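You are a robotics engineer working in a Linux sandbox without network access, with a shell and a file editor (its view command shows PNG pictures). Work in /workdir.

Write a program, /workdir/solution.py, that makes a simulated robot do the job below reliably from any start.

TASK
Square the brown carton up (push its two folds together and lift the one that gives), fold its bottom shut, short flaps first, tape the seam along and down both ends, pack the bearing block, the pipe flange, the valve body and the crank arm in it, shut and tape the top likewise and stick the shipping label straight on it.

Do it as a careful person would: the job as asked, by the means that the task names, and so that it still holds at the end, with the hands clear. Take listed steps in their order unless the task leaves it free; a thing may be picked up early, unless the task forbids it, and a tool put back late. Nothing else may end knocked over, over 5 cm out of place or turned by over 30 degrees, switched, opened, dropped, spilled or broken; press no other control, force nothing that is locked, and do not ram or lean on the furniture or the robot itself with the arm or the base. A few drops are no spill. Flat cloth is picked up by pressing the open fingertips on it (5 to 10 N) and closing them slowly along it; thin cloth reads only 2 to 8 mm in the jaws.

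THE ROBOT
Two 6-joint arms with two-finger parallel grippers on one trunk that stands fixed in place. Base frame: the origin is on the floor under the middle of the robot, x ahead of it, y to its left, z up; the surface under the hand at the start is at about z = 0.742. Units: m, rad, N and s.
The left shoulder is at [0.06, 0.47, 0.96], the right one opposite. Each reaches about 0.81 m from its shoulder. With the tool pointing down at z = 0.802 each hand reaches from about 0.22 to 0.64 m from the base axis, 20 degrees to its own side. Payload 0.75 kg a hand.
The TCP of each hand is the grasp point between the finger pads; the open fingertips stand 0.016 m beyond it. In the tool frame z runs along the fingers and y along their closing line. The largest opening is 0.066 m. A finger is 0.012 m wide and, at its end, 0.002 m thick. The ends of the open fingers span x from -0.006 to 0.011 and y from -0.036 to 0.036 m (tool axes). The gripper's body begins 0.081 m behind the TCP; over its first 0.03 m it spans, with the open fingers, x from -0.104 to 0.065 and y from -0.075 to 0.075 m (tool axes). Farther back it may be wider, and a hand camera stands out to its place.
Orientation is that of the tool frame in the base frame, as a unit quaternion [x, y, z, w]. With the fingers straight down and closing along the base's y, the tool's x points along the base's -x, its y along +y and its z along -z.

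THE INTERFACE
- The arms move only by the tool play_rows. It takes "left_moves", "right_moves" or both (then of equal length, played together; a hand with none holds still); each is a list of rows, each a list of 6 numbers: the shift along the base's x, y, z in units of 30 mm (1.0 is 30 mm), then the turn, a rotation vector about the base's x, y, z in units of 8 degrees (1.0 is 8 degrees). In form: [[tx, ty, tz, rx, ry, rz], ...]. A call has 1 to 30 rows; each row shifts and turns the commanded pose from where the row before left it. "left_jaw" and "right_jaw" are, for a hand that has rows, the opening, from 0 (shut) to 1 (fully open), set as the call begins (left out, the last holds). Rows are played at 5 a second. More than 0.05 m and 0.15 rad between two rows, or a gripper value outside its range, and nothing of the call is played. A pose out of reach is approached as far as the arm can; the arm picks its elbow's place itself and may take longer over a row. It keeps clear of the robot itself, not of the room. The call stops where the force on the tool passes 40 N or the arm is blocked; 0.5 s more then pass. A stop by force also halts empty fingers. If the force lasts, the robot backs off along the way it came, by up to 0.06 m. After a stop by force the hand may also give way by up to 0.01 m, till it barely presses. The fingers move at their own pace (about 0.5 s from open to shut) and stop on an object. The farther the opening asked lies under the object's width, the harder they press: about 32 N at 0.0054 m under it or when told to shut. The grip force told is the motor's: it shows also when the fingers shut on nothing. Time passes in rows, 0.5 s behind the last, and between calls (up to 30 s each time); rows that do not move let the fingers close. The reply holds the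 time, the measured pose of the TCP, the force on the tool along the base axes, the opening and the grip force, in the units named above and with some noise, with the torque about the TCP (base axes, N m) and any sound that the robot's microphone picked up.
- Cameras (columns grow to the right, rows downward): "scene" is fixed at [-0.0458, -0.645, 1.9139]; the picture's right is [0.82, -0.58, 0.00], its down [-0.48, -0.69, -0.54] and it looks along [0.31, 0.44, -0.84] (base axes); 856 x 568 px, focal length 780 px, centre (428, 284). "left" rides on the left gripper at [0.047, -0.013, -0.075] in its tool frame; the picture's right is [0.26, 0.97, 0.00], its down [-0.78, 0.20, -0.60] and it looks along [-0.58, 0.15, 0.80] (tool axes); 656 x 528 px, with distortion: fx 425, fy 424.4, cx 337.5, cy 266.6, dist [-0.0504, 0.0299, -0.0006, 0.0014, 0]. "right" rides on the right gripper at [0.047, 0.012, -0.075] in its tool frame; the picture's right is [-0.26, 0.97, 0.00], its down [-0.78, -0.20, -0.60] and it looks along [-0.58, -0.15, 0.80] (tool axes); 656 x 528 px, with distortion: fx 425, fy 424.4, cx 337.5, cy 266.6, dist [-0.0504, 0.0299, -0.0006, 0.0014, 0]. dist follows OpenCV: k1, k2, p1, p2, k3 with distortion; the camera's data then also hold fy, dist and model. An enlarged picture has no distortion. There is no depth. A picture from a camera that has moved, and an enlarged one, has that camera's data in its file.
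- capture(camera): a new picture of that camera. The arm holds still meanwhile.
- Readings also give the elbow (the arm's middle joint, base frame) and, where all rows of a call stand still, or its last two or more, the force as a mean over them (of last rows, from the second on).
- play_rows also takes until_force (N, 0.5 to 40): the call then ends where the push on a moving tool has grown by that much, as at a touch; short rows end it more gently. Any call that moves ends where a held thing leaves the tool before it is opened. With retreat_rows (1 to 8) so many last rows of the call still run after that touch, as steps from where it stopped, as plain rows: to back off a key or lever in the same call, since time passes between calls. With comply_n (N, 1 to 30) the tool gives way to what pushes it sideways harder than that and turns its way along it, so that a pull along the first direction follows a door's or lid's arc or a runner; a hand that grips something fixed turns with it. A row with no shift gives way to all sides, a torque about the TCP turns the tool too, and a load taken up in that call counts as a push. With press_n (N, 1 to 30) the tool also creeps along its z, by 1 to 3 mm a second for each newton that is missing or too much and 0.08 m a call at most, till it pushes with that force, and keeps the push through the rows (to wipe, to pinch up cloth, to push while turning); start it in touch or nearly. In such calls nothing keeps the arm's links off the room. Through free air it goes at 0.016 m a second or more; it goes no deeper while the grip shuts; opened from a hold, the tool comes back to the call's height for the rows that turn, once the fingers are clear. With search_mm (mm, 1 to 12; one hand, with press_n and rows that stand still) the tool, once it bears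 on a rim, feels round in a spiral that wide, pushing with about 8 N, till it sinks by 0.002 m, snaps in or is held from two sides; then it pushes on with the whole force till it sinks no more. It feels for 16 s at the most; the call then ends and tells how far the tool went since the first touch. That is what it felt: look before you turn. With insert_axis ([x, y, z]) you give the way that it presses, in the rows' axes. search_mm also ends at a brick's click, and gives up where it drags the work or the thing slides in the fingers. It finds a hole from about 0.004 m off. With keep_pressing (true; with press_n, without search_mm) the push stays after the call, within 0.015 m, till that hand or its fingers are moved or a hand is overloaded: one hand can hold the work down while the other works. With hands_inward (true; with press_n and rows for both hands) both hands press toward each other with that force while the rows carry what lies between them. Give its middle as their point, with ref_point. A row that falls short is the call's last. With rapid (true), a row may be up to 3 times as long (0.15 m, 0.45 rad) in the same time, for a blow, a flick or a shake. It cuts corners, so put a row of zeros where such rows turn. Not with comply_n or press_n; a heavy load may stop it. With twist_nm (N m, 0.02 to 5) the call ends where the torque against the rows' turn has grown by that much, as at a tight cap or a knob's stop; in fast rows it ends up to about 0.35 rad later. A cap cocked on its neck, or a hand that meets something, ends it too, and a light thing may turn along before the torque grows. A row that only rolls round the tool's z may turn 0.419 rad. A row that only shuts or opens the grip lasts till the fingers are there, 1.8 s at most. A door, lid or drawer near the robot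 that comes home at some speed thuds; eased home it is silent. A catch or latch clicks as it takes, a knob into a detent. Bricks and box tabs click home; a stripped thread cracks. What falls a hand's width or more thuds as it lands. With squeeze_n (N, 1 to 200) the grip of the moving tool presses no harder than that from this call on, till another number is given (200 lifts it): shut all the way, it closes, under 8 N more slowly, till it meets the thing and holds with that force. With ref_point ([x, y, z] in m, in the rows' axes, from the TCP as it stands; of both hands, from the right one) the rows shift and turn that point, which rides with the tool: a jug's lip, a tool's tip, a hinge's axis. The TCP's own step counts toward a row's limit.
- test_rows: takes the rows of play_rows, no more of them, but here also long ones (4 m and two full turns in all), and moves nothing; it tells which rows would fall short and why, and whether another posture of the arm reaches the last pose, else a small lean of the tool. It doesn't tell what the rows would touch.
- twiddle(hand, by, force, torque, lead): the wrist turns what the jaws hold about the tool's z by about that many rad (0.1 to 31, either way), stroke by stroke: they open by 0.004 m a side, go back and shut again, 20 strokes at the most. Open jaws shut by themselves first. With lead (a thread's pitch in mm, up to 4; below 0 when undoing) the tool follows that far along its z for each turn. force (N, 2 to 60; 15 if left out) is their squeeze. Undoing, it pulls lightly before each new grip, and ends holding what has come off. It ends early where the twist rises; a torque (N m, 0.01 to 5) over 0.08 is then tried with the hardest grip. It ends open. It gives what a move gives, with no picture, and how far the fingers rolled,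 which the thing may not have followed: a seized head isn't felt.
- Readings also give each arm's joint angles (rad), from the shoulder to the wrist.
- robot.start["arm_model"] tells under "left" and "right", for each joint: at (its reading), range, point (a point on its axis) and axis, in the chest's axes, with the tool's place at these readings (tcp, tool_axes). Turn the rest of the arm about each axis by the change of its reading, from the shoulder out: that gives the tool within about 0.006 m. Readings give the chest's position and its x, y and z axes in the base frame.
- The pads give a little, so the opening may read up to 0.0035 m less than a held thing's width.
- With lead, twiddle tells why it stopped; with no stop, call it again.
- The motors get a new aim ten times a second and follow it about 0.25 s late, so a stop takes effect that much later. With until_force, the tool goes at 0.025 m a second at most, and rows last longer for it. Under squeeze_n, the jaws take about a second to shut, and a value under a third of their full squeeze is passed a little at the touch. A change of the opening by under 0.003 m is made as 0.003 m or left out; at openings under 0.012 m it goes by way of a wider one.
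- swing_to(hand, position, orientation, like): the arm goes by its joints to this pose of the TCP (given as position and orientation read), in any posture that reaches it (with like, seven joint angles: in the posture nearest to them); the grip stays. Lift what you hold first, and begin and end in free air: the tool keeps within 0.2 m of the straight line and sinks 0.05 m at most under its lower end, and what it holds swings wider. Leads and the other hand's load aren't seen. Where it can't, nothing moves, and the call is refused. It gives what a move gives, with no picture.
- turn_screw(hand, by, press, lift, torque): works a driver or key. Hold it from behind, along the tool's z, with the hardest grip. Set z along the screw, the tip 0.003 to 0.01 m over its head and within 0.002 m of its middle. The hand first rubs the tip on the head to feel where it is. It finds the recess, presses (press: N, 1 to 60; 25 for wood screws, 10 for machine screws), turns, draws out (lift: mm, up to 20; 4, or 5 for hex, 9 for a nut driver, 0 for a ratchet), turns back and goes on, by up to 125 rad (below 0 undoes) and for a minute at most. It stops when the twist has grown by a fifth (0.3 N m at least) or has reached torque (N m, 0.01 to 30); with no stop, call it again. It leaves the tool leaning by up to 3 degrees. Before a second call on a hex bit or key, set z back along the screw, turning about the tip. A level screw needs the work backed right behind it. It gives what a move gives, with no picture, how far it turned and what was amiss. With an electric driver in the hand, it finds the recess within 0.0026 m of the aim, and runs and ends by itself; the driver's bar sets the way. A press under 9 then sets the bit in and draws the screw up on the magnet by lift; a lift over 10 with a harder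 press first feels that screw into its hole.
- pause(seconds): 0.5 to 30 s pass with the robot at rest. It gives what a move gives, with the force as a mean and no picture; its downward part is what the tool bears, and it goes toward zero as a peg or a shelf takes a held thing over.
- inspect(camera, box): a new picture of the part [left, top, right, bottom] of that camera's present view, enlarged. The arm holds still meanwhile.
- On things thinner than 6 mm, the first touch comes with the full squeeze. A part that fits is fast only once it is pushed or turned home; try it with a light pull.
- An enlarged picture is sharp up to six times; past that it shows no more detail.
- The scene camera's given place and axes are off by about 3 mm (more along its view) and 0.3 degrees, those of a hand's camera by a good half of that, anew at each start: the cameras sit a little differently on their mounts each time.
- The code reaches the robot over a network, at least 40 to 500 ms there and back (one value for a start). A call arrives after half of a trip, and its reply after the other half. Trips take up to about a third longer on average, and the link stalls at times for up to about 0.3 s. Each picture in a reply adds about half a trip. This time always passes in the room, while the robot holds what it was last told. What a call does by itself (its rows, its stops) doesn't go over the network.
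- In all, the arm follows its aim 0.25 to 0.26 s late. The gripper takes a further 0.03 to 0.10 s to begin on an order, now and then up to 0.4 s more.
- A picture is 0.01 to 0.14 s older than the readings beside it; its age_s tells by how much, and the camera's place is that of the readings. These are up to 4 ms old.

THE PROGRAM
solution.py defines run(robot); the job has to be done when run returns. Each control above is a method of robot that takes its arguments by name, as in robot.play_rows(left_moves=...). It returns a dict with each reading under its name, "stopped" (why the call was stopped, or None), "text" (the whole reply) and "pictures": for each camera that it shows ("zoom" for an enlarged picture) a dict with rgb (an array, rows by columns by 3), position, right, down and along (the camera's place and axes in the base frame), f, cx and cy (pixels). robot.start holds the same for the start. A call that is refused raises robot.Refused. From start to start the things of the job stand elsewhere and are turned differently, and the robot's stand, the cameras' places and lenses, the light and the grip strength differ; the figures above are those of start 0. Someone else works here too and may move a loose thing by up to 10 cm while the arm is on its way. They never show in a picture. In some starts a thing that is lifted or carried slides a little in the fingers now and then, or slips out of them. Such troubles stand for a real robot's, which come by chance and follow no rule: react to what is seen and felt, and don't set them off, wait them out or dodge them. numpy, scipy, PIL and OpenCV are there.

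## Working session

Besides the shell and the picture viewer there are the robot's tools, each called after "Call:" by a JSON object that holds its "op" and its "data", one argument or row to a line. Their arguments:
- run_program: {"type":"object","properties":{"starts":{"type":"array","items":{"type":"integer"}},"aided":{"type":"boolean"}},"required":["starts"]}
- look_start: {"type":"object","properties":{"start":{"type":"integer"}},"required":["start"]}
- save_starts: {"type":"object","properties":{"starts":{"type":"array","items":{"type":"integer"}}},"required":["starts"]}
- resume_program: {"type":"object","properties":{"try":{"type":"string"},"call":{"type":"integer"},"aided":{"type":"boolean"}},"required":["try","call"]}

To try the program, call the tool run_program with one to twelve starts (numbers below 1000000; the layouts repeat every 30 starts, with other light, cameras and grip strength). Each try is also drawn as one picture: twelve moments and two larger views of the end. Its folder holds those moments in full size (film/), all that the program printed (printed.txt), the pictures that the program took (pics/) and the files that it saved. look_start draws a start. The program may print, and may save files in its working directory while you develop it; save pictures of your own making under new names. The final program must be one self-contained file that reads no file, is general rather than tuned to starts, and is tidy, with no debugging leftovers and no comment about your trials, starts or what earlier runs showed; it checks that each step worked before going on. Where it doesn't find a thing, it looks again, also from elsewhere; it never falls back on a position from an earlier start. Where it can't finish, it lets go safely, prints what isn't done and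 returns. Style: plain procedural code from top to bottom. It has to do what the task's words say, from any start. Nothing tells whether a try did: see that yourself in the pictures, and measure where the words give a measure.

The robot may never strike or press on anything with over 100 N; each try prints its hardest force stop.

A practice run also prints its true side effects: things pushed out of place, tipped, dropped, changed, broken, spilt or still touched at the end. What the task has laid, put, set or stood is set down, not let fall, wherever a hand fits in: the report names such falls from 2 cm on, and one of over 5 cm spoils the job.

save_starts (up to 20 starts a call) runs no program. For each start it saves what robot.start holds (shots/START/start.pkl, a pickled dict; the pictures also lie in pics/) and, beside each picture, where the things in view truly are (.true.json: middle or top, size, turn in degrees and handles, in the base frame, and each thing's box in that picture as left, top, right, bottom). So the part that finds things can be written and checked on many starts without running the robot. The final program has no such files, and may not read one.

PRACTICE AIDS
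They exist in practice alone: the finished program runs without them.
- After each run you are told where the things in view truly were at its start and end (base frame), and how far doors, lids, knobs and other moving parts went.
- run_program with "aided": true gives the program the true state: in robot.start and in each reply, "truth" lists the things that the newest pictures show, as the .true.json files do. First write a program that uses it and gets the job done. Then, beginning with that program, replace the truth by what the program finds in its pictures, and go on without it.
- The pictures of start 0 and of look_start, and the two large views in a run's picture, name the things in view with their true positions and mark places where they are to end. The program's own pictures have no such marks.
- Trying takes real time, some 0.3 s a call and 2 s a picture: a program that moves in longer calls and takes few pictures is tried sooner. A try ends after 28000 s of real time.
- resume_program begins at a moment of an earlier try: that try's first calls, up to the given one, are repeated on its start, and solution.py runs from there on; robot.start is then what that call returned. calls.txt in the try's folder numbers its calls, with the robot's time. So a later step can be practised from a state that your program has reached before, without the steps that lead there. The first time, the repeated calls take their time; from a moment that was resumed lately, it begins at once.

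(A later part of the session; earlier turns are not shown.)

View /tmp/m.png

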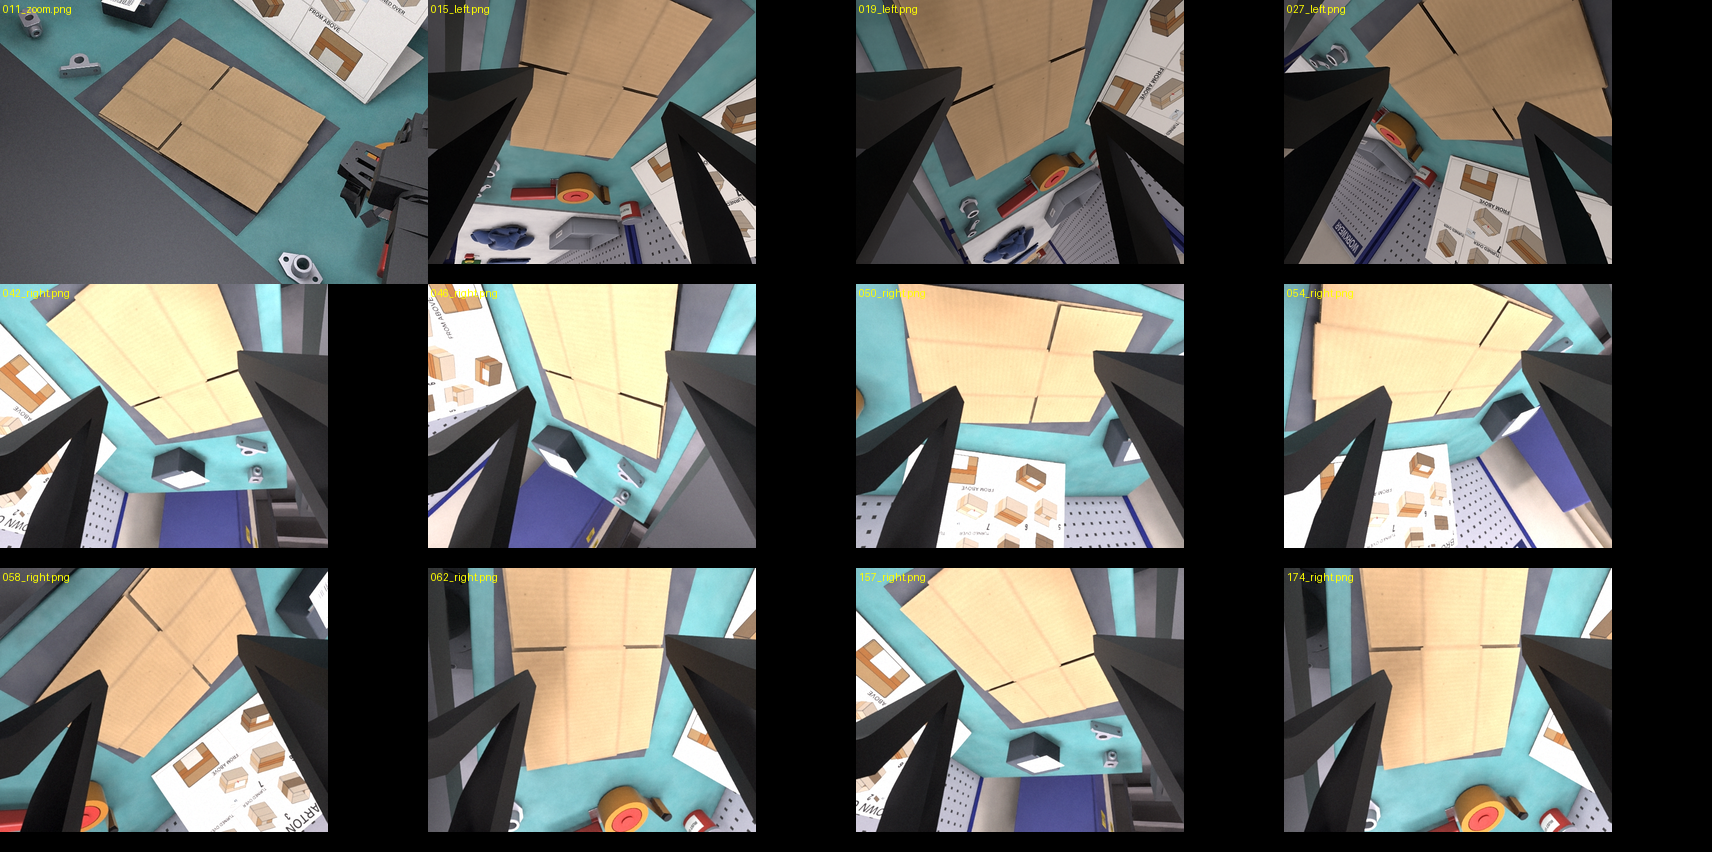

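```bash
cd /workdir && ls src tools | head -100 && wc -l src/*.py
```

```text
src:
HEAD.txt
__pycache__
carton.py
dev.py
dev0.py
flaps.py
geom.py
gun.py
label.py
main.py
motion.py
parts.py
seam.py
square.py
survey.py
things.py
vision.py

tools:
__pycache__
build.py
built_114.py
cams.pkl
cams.py
ed.py
exp021.py
flaps_old.py
go.sh
grips.pkl
gun_088.py
gun_old.py
gunpath.py
ident.py
ident2.py
ident3.py
last.sh
layouts.pkl
lg.sh
mont.py
motion_old.py
moves.py
odd.py
plot.py
rect.py
sq.py
src_081
src_098
src_103
src_109
src_113
src_114
src_117
tape.sh
topdown.py
wrap.py
   276 src/carton.py
   168 src/dev.py
    44 src/dev0.py
   236 src/flaps.py
   126 src/geom.py
   355 src/gun.py
   148 src/label.py
   173 src/main.py
   471 src/motion.py
   177 src/parts.py
    45 src/seam.py
   237 src/square.py
   122 src/survey.py
   173 src/things.py
   309 src/vision.py
  3060 total
```

```bash
cd /workdir && cat src/vision.py
```

```text
from geom import *

# ---------------------------------------------------------------- pictures

# The calibration: shift and turn of the scene camera, then for each arm six joint offsets and its camera's shift and turn.
ERRORS_AT = {"left": 6, "right": 18}
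ARM_SPREAD = np.concatenate([vec(0.8, 0.5, 0.6, 2.5, 2.0, 2.5) * DEG, np.full(3, 0.002), np.full(3, 0.2 * DEG)])
ERRORS_SPREAD = np.concatenate([np.full(3, 0.004), np.full(3, 0.3 * DEG), ARM_SPREAD, ARM_SPREAD])
BOX_CORNERS = np.array([[i, j, k] for i in (0, 1) for j in (0, 1) for k in (0, 1)], float)
BOX_EDGES = [(a, a + b) for a in range(8) for b in (1, 2, 4) if not a & b]


def block(low, high):
    return np.asarray(low, float) + BOX_CORNERS * (np.asarray(high, float) - low)


def make_view(S, camera, picture, reply):
    """A picture without distortion, with its camera's true pose and a mask of what the robot hides."""
    rgb = picture["rgb"]
    f, cx, cy = float(picture["f"]), float(picture["cx"]), float(picture["cy"])
    if "dist" in picture:
        K = np.array([[f, 0, cx], [0, picture["fy"], cy], [0, 0, 1]])
        rgb = cv2.undistort(rgb, K, np.asarray(picture["dist"], float), None,
                            np.array([[f, 0, cx], [0, f, cy], [0, 0, 1]]))
    u, _, vt = np.linalg.svd(np.column_stack([picture["right"], picture["down"], picture["along"]]))
    soft = cv2.GaussianBlur(rgb.astype(np.float32), (0, 0), 0.7)
    log = np.log(soft + 6)
    view = {"camera": camera, "rgb": rgb, "soft": soft, "f": f, "c": vec(cx, cy), "read": pose(picture["position"], u @ vt),
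            "red": log[..., 0] - log[..., 1], "blue": log[..., 2] - log[..., 1], "light": log[..., 1],
            "jitter": np.repeat([0.001, 0.004], 3)}
    if camera == "scene":
        view["jitter"] = np.repeat([0.0005, 0.0008], 3) if S["scene known"] else ERRORS_SPREAD[:6]
    else:
        view["joints"] = read_joints(reply, camera)
    view["T"] = camera_pose(view, S["errors"])[0]
    hidden = np.zeros(rgb.shape[:2], np.uint8)
    for hand in HANDS:
        k = ERRORS_AT[hand]
        solids = robot_solids(hand, read_joints(reply, hand) + S["errors"][k:k + 6], reply[hand + "_grip_width"])
        for solid in solids[:2] if hand == camera else solids:
            paint(hidden, view, solid)
    view["hidden"] = cv2.dilate(hidden, np.ones((9, 9), np.uint8))
    return view


def read_joints(reply, hand):
    return np.delete(np.array(reply[hand + "_joint angles"], float), 2)


def project(view, points, T=None):
    T = view["T"] if T is None else T
    q = (np.asarray(points, float) - T[:3, 3]) @ T[:3, :3]
    return q[..., :2] / np.maximum(q[..., 2:], 0.005) * view["f"] + view["c"]


def paint(mask, view, points, T=None, value=1):
    """Fill the outline of a convex solid, cut off just in front of the camera."""
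    T = view["T"] if T is None else T
    depth = (points - T[:3, 3]) @ T[:3, 2] - 0.012
    if depth.max() <= 0:
        return
    if depth.min() < 0:
        a, b, da, db = points[depth > 0], points[depth <= 0], depth[depth > 0], depth[depth <= 0]
        share = (da[:, None] / (da[:, None] - db[None]))[..., None]
        points = np.vstack([a, (a[:, None] + share * (b[None] - a[:, None])).reshape(-1, 3)])
    uv = np.clip(project(view, points, T), -30000, 30000)
    cv2.fillConvexPoly(mask, cv2.convexHull(np.round(uv * 8).astype(np.int32)), value, cv2.LINE_8, 3)


def sample(image, uv):
    uv = np.asarray(uv, np.float32)
    flat = uv.reshape(-1, 1, 2)
    parts = [cv2.remap(image, flat[i:i + 30000], None, cv2.INTER_LINEAR, borderMode=cv2.BORDER_REPLICATE)
             for i in range(0, len(flat), 30000)]
    return np.concatenate(parts).reshape(uv.shape[:-1] + image.shape[2:])


def ramp(x, low, high):
    return np.clip((x - low) / (high - low), 0, 1).astype(np.float32)


def colour(view, name):
    if name not in view:
        r, b = view["red"], view["blue"]
        if name == "card":
            view[name] = ramp(r - b, 0.18, 0.42) * ramp(r, 0.0, 0.1)
        elif name == "not bench":
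            view[name] = ramp(r, -0.32, -0.12)
        elif name == "pale":
            view[name] = np.log(view["soft"].min(2) + 6)
    return view[name]


def finger_solids(opening):
    solids = []
    for s in (1, -1):
        end = block((-0.002, -0.001, 0.017), (0.011, 0.004, 0.017))[::2]
        root = block((-0.020, -0.001, -0.060), (0.028, 0.028, -0.060))[::2]
        solids.append((np.vstack([end, root]) + vec(0, opening / 2, 0)) * vec(1, s, 1))
    return solids


def outline_samples(view, T, solids, spacing):
    """Points on the outline of a set of blocks: corner numbers, the share between them and the outward normal."""
    h, w = view["hidden"].shape
    mask = np.zeros((h, w), np.uint8)
    for solid in solids:
        paint(mask, view, solid, T)
    corners = solids.reshape(-1, 3)
    ahead = (corners - T[:3, 3]) @ T[:3, 2] > 0.02
    uv = project(view, corners, T)
    found = []
    for k in range(len(solids)):
        own = uv[8 * k:8 * k + 8]
        for a, b in BOX_EDGES:
            d = own[b] - own[a]
            length = np.hypot(*d)
            if length < spacing or not (ahead[8 * k + a] and ahead[8 * k + b]):
                continue
            n = vec(d[1], -d[0]) / length
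            off = ((own - own[a]) @ n)[ahead[8 * k:8 * k + 8]]
            if off.max() > 1e-3:
                if off.min() < -1e-3:
                    continue
                n = -n
            count = min(int(length / spacing), 200)
            share = (np.arange(count) + 0.5) / count
            found.append(np.column_stack([np.full(count, 8 * k + a), np.full(count, 8 * k + b), share, np.tile(n, (count, 1))]))
    if not found:
        return np.zeros((0, 5))
    s = np.vstack(found)
    p = project(view, edge_points(corners, s), T)
    keep = (p[:, 0] > 4) & (p[:, 0] < w - 5) & (p[:, 1] > 4) & (p[:, 1] < h - 5)
    s, p = s[keep], p[keep]
    keep = np.ones(len(s), bool)
    for step in (1.8, 3.5):
        q = np.round(p + step * s[:, 3:]).astype(int)
        keep &= mask[q[:, 1], q[:, 0]] == 0
    q = np.round(p).astype(int)
    return s[keep & (view["hidden"][q[:, 1], q[:, 0]] == 0)]


def line_samples(view, T, lines, spacing):
    """The same for lines that run anticlockwise round a face that is turned to the camera."""
    h, w = view["hidden"].shape
    d = np.diff(project(view, lines, T), axis=1)[:, 0]
    length = np.hypot(*d.T) + 1e-9
    counts = np.clip(np.round(length / spacing), 1, 100).astype(int)
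    k = np.repeat(np.arange(len(lines)), counts)
    share = np.concatenate([(np.arange(count) + 0.5) / count for count in counts])
    s = np.column_stack([2 * k, 2 * k + 1, share, -d[k, 1] / length[k], d[k, 0] / length[k]])
    p = project(view, edge_points(lines.reshape(-1, 3), s), T)
    keep = (p[:, 0] > 4) & (p[:, 0] < w - 5) & (p[:, 1] > 4) & (p[:, 1] < h - 5)
    q = np.round(p[keep]).astype(int)
    return s[keep][view["hidden"][q[:, 1], q[:, 0]] == 0]


def edge_points(corners, s):
    a, b = corners[s[:, 0].astype(int)], corners[s[:, 1].astype(int)]
    return a + s[:, 2:3] * (b - a)


def find_edges(view, name, p, n, span):
    """Along each normal, the offset of the nearest clear step from the colour to anything else, and its strength."""
    steps = np.arange(-int(span) - 3, int(span) + 3.01, 1.0)
    line = p[:, None] + steps[None, :, None] * n[:, None]
    score = sample(colour(view, name), line)
    hidden = sample(view["hidden"].astype(np.float32), line)
    fall = (score[:, :-6] + score[:, 1:-5] + score[:, 2:-4] - score[:, 4:-2] - score[:, 5:-1] - score[:, 6:]) / 3
    fall *= (hidden[:, :-6] + hidden[:, 6:]) < 0.01
    best = np.argmax(fall * (1 - 0.35 * np.abs(steps[3:-3]) / span), 1)
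    strength = fall[np.arange(len(p)), best]
    offset = steps[3:-3][best]
    fine = np.arange(-3, 3.01, 0.5)
    rgb = sample(view["soft"], p[:, None] + (offset[:, None] + fine)[..., None] * n[:, None])
    slope = np.linalg.norm(rgb[:, 2:] - rgb[:, :-2], axis=2) ** 3 + 1e-6
    return offset + (slope @ fine[1:-1]) / slope.sum(1), strength


def camera_pose(view, errors):
    """Where the camera truly is, and how each calibration number shifts and turns it."""
    J = np.zeros((6, len(errors)))
    if view["camera"] == "scene":
        J[:, :6] = np.eye(6)
        T = view["read"]
        return pose(T[:3, 3] + errors[:3], rot(errors[3:6]) @ T[:3, :3]), J
    hand, k = view["camera"], ERRORS_AT[view["camera"]]
    true, points, dirs = arm_chain(hand, view["joints"] + errors[k:k + 6])
    mount = inv(arm_chain(hand, view["joints"])[0]) @ view["read"]
    T = true @ pose(mount[:3, 3] + errors[k + 6:k + 9], rot(errors[k + 9:k + 12]) @ mount[:3, :3])
    J[:3, k:k + 6] = np.cross(dirs, T[:3, 3] - points).T
    J[3:, k:k + 6] = dirs.T
    J[:3, k + 6:k + 9] = J[3:, k + 9:k + 12] = true[:3, :3]
    return T, J


def fit_outlines(S, model, start, sigma, views, spans=(24, 14, 8, 5, 4), spacing=6, learn=False):
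    """Fit the numbers of a model to the outlines seen in the views; model(x) is a list of (colour, blocks or lines).

    Returns the numbers, their spread and, for each view, the count of outline points and of those that agree
    with the picture. With learn, the calibration is fitted along with the model and kept."""
    start, sigma = np.asarray(start, float), np.asarray(sigma, float)
    n, m = len(start), len(S["errors"]) if learn else 0
    centre = np.concatenate([start, S["errors"][:m], np.zeros(6 * len(views))])
    prior = np.diag(np.concatenate([sigma, np.ones(m)] + [v["jitter"] for v in views]) ** -2.0)
    prior[n:n + m, n:n + m] = np.linalg.inv(S["errors cov"])[:m, :m]
    z, H, counts = centre.copy(), prior, np.zeros((len(views), 2), int)
    for span in spans:
        groups = model(z[:n])
        nudged = [model(z[:n] + 1e-3 * sigma * e) for e in np.eye(n)]
        rows, misses, trusts, owners = [], [], [], []
        for i, view in enumerate(views):
            T, leverage = camera_pose(view, z[n:n + m] if learn else S["errors"])
            own = slice(n + m + 6 * i, n + m + 6 * i + 6)
            T = view["T"] = pose(T[:3, 3] + z[own][:3], rot(z[own][3:]) @ T[:3, :3])
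            for g, (name, solids) in enumerate(groups):
                s = (line_samples if solids.shape[1] == 2 else outline_samples)(view, T, solids, spacing)
                if not len(s):
                    continue
                X = edge_points(solids.reshape(-1, 3), s)
                p, normal = project(view, X), s[:, 3:]
                offset, strength = find_edges(view, name, p, normal, span * max(1.0, view["f"] / 1100))
                depth = (X - T[:3, 3]) @ T[:3, 2]
                slope = np.column_stack([normal * view["f"], -np.sum(normal * (p - view["c"]), 1)])
                slope = slope / depth[:, None] @ T[:3, :3].T
                J = np.zeros((len(s), len(z)))
                for k in range(n):
                    J[:, k] = np.sum(slope * (edge_points(nudged[k][g][1].reshape(-1, 3), s) - X), 1) / (1e-3 * sigma[k])
                J[:, own] = -np.hstack([slope, np.cross(X - T[:3, 3], slope)])
                J[:, n:n + m] = J[:, own] @ leverage[:, :m]
                coarse = max(1.0, view["f"] / 1100)
                rows.append(J / coarse)
                misses.append(-offset / coarse)
                trusts.append(ramp(strength, 0.2, 0.5))
                owners.append(np.full(len(s), i))
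        if not rows:
            break
        J, r, trust, owner = np.vstack(rows), np.concatenate(misses), np.concatenate(trusts), np.concatenate(owners)
        step = np.zeros(len(z))
        for scale in np.maximum(span / vec(1.5, 2.5, 3.5, 4.5), 0.8):
            weight = trust / (1 + ((r + J @ step) / scale) ** 2) ** 2 / (4 * scale ** 2)
            H = J.T @ (weight[:, None] * J) + prior
            step = -np.linalg.solve(H, J.T @ (weight * r) + prior @ (z - centre))
        z = z + step
        good = (np.abs(r + J @ step) < 2.0) & (trust > 0.3)
        counts = np.array([[np.sum(owner == i), np.sum(good[owner == i])] for i in range(len(views))])
    cov = np.linalg.inv(H)
    if learn:
        S["errors"], S["errors cov"] = z[n:n + m], cov[n:n + m, n:n + m]
    return z[:n], np.sqrt(np.diag(cov)[:n]), counts


def ground_map(view, image, z, xs, ys):
    """An image of the view laid on the level z, and where that level is seen."""
    X, Y = np.meshgrid(xs, ys, indexing="ij")
    points = np.stack([X, Y, np.full_like(X, z)], -1)
    uv = project(view, points).astype(np.float32)
    seen = cv2.remap(1 - view["hidden"], uv, None, cv2.INTER_NEAREST) > 0
    seen &= (points - view["T"][:3, 3]) @ view["T"][:3, 2] > 0.03
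    return cv2.remap(image, uv, None, cv2.INTER_LINEAR), seen


def robot_solids(hand, q, opening):
    """Rough blocks round an arm, for telling which parts of a picture it hides."""
    T, points, dirs = arm_chain(hand, q)
    solids = [at(T, s) for s in finger_solids(opening)]
    solids.append(at(T, block((-0.045, -0.078, -0.125), (0.045, 0.078, -0.058))))
    solids.append(at(T, block((-0.125, -0.030, -0.150), (0.070, 0.035, -0.060))))
    solids.append(at(T, block((-0.050, -0.045, -0.230), (0.045, 0.045, -0.110))))
    for a, b in ((points[1], points[2]), (points[2], points[3])):
        solids.append(at(pose(a, axes(b - a, dirs[1])), block((-0.06, -0.05, -0.04), (0.045, 0.05, np.linalg.norm(b - a) + 0.02))))
    solids.append(shoulder(hand) + block((-0.10, -0.10, -0.13), (0.10, 0.10, 0.03)))
    return solids


# ---------------------------------------------------------------- the carton

LENGTH, WIDTH, BOARD, FLAP = 0.220, 0.150, 0.0035, 0.0764
HALF_LONG, HALF_SHORT = 0.0506, 0.0468
WALLS = ("front", "right", "back", "left")


def wall_frames(fold):
    """Frames on the walls' inner faces: x along the wall, y towards the top flaps, z into the carton.

    The carton's own frame lies in the middle of the front wall's inner face."""
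    frames, T = {}, pose((-LENGTH / 2, 0, 0))
    for k, wall in enumerate(WALLS):
        size = WIDTH if k % 2 else LENGTH
        frames[wall] = T @ pose((size / 2, 0, 0))
        T = T @ pose((size, 0, 0), ry(-(np.pi - fold if k % 2 else fold)))
    return frames


def flap_frame(frames, wall, end, angle):
    """Frame on a flap's crease, with end * y running out to its tip; end is -1 for the bottom, 1 for the top."""
    half = HALF_SHORT if wall in ("left", "right") else HALF_LONG
    return frames[wall] @ pose((0, end * half, -BOARD / 2), rot(EX * end * angle))


def carton_solids(T, fold, flaps):
    frames, solids = wall_frames(fold), []
    for k, wall in enumerate(WALLS):
        size, half = (WIDTH / 2, HALF_SHORT) if k % 2 else (LENGTH / 2, HALF_LONG)
        solids.append(at(T @ frames[wall], block((-size, -half, -BOARD), (size, half, 0))))
        for end in (-1, 1):
            solids.append(at(T @ flap_frame(frames, wall, end, flaps.get((wall, end), 0.0)),
                             block((-size + 0.0025, 0, -BOARD / 2), (size - 0.0025, end * FLAP, BOARD / 2))))
    return np.array(solids)
```

```bash
cd /workdir && cat src/survey.py
```

```text
from motion import *

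# ---------------------------------------------------------------- the flat carton and the calibration

FLAT_FOLD = 2 * DEG
MAT_SIZE, BENCH_EDGE, HAND_CAMERA = vec(0.304, 0.423), 0.187, vec(0.047, 0, -0.075)
GRID_X, GRID_Y = np.arange(0.10, 0.80, 0.004), np.arange(-0.55, 0.45, 0.004)


def lying(x, y, yaw):
    """The carton on its front wall; at yaw 0 its top flaps point away from the robot."""
    return pose((x, y, MAT_Z + BOARD), rz(yaw - np.pi / 2))


def shift_grid(span, step):
    line = np.arange(-round(span / step), round(span / step) + 1) * step
    return np.array([(x, y, 0.0) for x in line for y in line])


def best_rectangle(score, size, yaws):
    """Middle and yaw of the rectangle that covers the most of a ground map."""
    best, cell = (-np.inf,), GRID_X[1] - GRID_X[0]
    half = int(np.hypot(*size) / 2 / cell) + 1
    X, Y = np.mgrid[-half:half + 1, -half:half + 1] * cell
    for yaw in yaws:
        along, across = X * np.cos(yaw) + Y * np.sin(yaw), Y * np.cos(yaw) - X * np.sin(yaw)
        inside = (np.abs(along) < size[0] / 2) & (np.abs(across) < size[1] / 2)
        total = cv2.filter2D(score, -1, inside.astype(np.float32) / inside.sum(), borderType=cv2.BORDER_CONSTANT)
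        i, j = np.unravel_index(np.argmax(total), total.shape)
        if total[i, j] > best[0]:
            best = (total[i, j], vec(GRID_X[i], GRID_Y[j]), yaw)
    return best[1:]


def mean_map(views, name, z):
    total, count = np.zeros((len(GRID_X), len(GRID_Y)), np.float32), 0
    for view in views:
        image, seen = ground_map(view, colour(view, name), z, GRID_X, GRID_Y)
        total, count = total + (2 * image - 1) * seen, count + seen
    return (total / np.maximum(count, 1)).astype(np.float32)


def flat_model(x):
    return [("card", carton_solids(lying(*x[:3]), FLAT_FOLD, {}))]


def guess_flat(views):
    middle, yaw = best_rectangle(mean_map(views, "card", 0.75), (0.25, 0.37), np.arange(-60, 61, 3) * DEG)
    return vec(*(middle + WIDTH / 2 * vec(-np.sin(yaw), np.cos(yaw))), yaw)


def viewing_pose(hand, target, distance, R):
    """The pose with these axes at which the free part of the hand's picture is centred on the target."""
    return pose(target - R @ (unit(vec(-0.42, 0.08 * SIDE[hand], 0.88)) * distance + HAND_CAMERA - 0.012 * SIDE[hand] * EY), R)


def survey_poses(hand, target):
    s, poses = SIDE[hand], []
    for tilt, towards, yaw, distance in ((15, 50, -75, 0.40), (35, 20, -100, 0.36), (10, 70, -25, 0.40), (40, 85, -40, 0.33),
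                                         (25, 60, 25, 0.38), (20, 45, 70, 0.36)):
        T = viewing_pose(hand, target, distance, leaning(tilt * DEG, -s * towards * DEG, np.pi / 2 + s * yaw * DEG))
        T[0, 3], T[2, 3] = np.clip(T[0, 3], 0.22, 0.5), max(T[2, 3], 0.92)
        while reach(hand, T) > 0.57:
            T = shifted(T, 0.01 * unit((shoulder(hand) - T[:3, 3]) * vec(1, 1, 0)))
        poses.append(T)
    return poses


def out_of_sight(S, hand, points):
    """A place to wait at which the arm hides the least of these points from the scene camera."""
    def hidden(T):
        mask = np.zeros_like(S["scene"]["hidden"])
        for solid in robot_solids(hand, arm_solutions(hand, T)[0], JAW):
            paint(mask, S["scene"], solid)
        return sample(mask, project(S["scene"], points)).mean()

    return min((shifted(parked(hand), (x, y * SIDE[hand], 0)) for x, y in ((0, 0), (0, 0.2), (0.2, 0.1), (-0.06, 0.3), (0.2, 0.25))), key=hidden)


def survey(S):
    """Find the flat carton and calibrate the cameras and the joints on it. Returns where its front wall lies."""
    travel(S, parked("left"), parked("right"), floor=0.9, jaws={hand: JAW for hand in HANDS})
    for _ in range(3):
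        S["errors"], S["errors cov"], S["scene known"] = np.zeros(len(ERRORS_SPREAD)), np.diag(ERRORS_SPREAD ** 2), True
        travel(S, **{hand: survey_poses(hand, vec(0.43, -0.04, MAT_Z))[0] for hand in HANDS}, floor=0.9)
        rest(S)
        S["scene"] = look(S, "scene")
        x = guess_flat([S["scene"]] + [look(S, hand) for hand in HANDS])
        note("guess", x)
        middle = at(lying(*x), (WIDTH / 2, 0, 0))
        travel(S, *(out_of_sight(S, hand, middle + shift_grid(0.2, 0.02)) for hand in HANDS), floor=0.9)
        rest(S)
        views = [look_closely(S, middle + block((-0.2, -0.27, 0), (0.2, 0.27, 0)))]
        for hand in HANDS:
            for T in survey_poses(hand, middle):
                travel(S, **{hand: T}, floor=0.88)
                rest(S)
                views.append(look(S, hand))
            travel(S, **{hand: parked(hand)}, floor=0.88)
        x, worst = calibrate(S, views, x)
        if worst > 0.45:
            break
    else:
        raise Trouble("the flat carton can't be made out")
    S["mat"] = best_rectangle(mean_map(views, "not bench", MAT_Z), MAT_SIZE, [0.0])[0]
    for hand in HANDS:
        resume_from_here(S, hand)
        anchor(S, hand)
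    return x


def calibrate(S, views, x):
    """Returns the carton's place and the share of its outline that agrees in the view that agrees least."""
    spread = S["errors cov"]
    x = fit_outlines(S, flat_model, x, (0.02, 0.02, 0.08), views, (50, 40, 30, 20, 12, 8, 5), 8, learn=True)[0]
    S["errors cov"] = spread
    x, _, counts = fit_outlines(S, flat_model, x, (0.02, 0.02, 0.08), views, (8, 5, 4, 4), learn=True)
    shares = (counts[:, 1] + 15) / (counts[:, 0] + 15)
    S["scene known"] = shares[0] > 0.85
    S["errors"][:6] *= S["scene known"]
    note("calibrated", x, np.round(shares, 2), S["errors"][6:12] / DEG, S["errors"][18:24] / DEG)
    return x, shares[1:].min()
```

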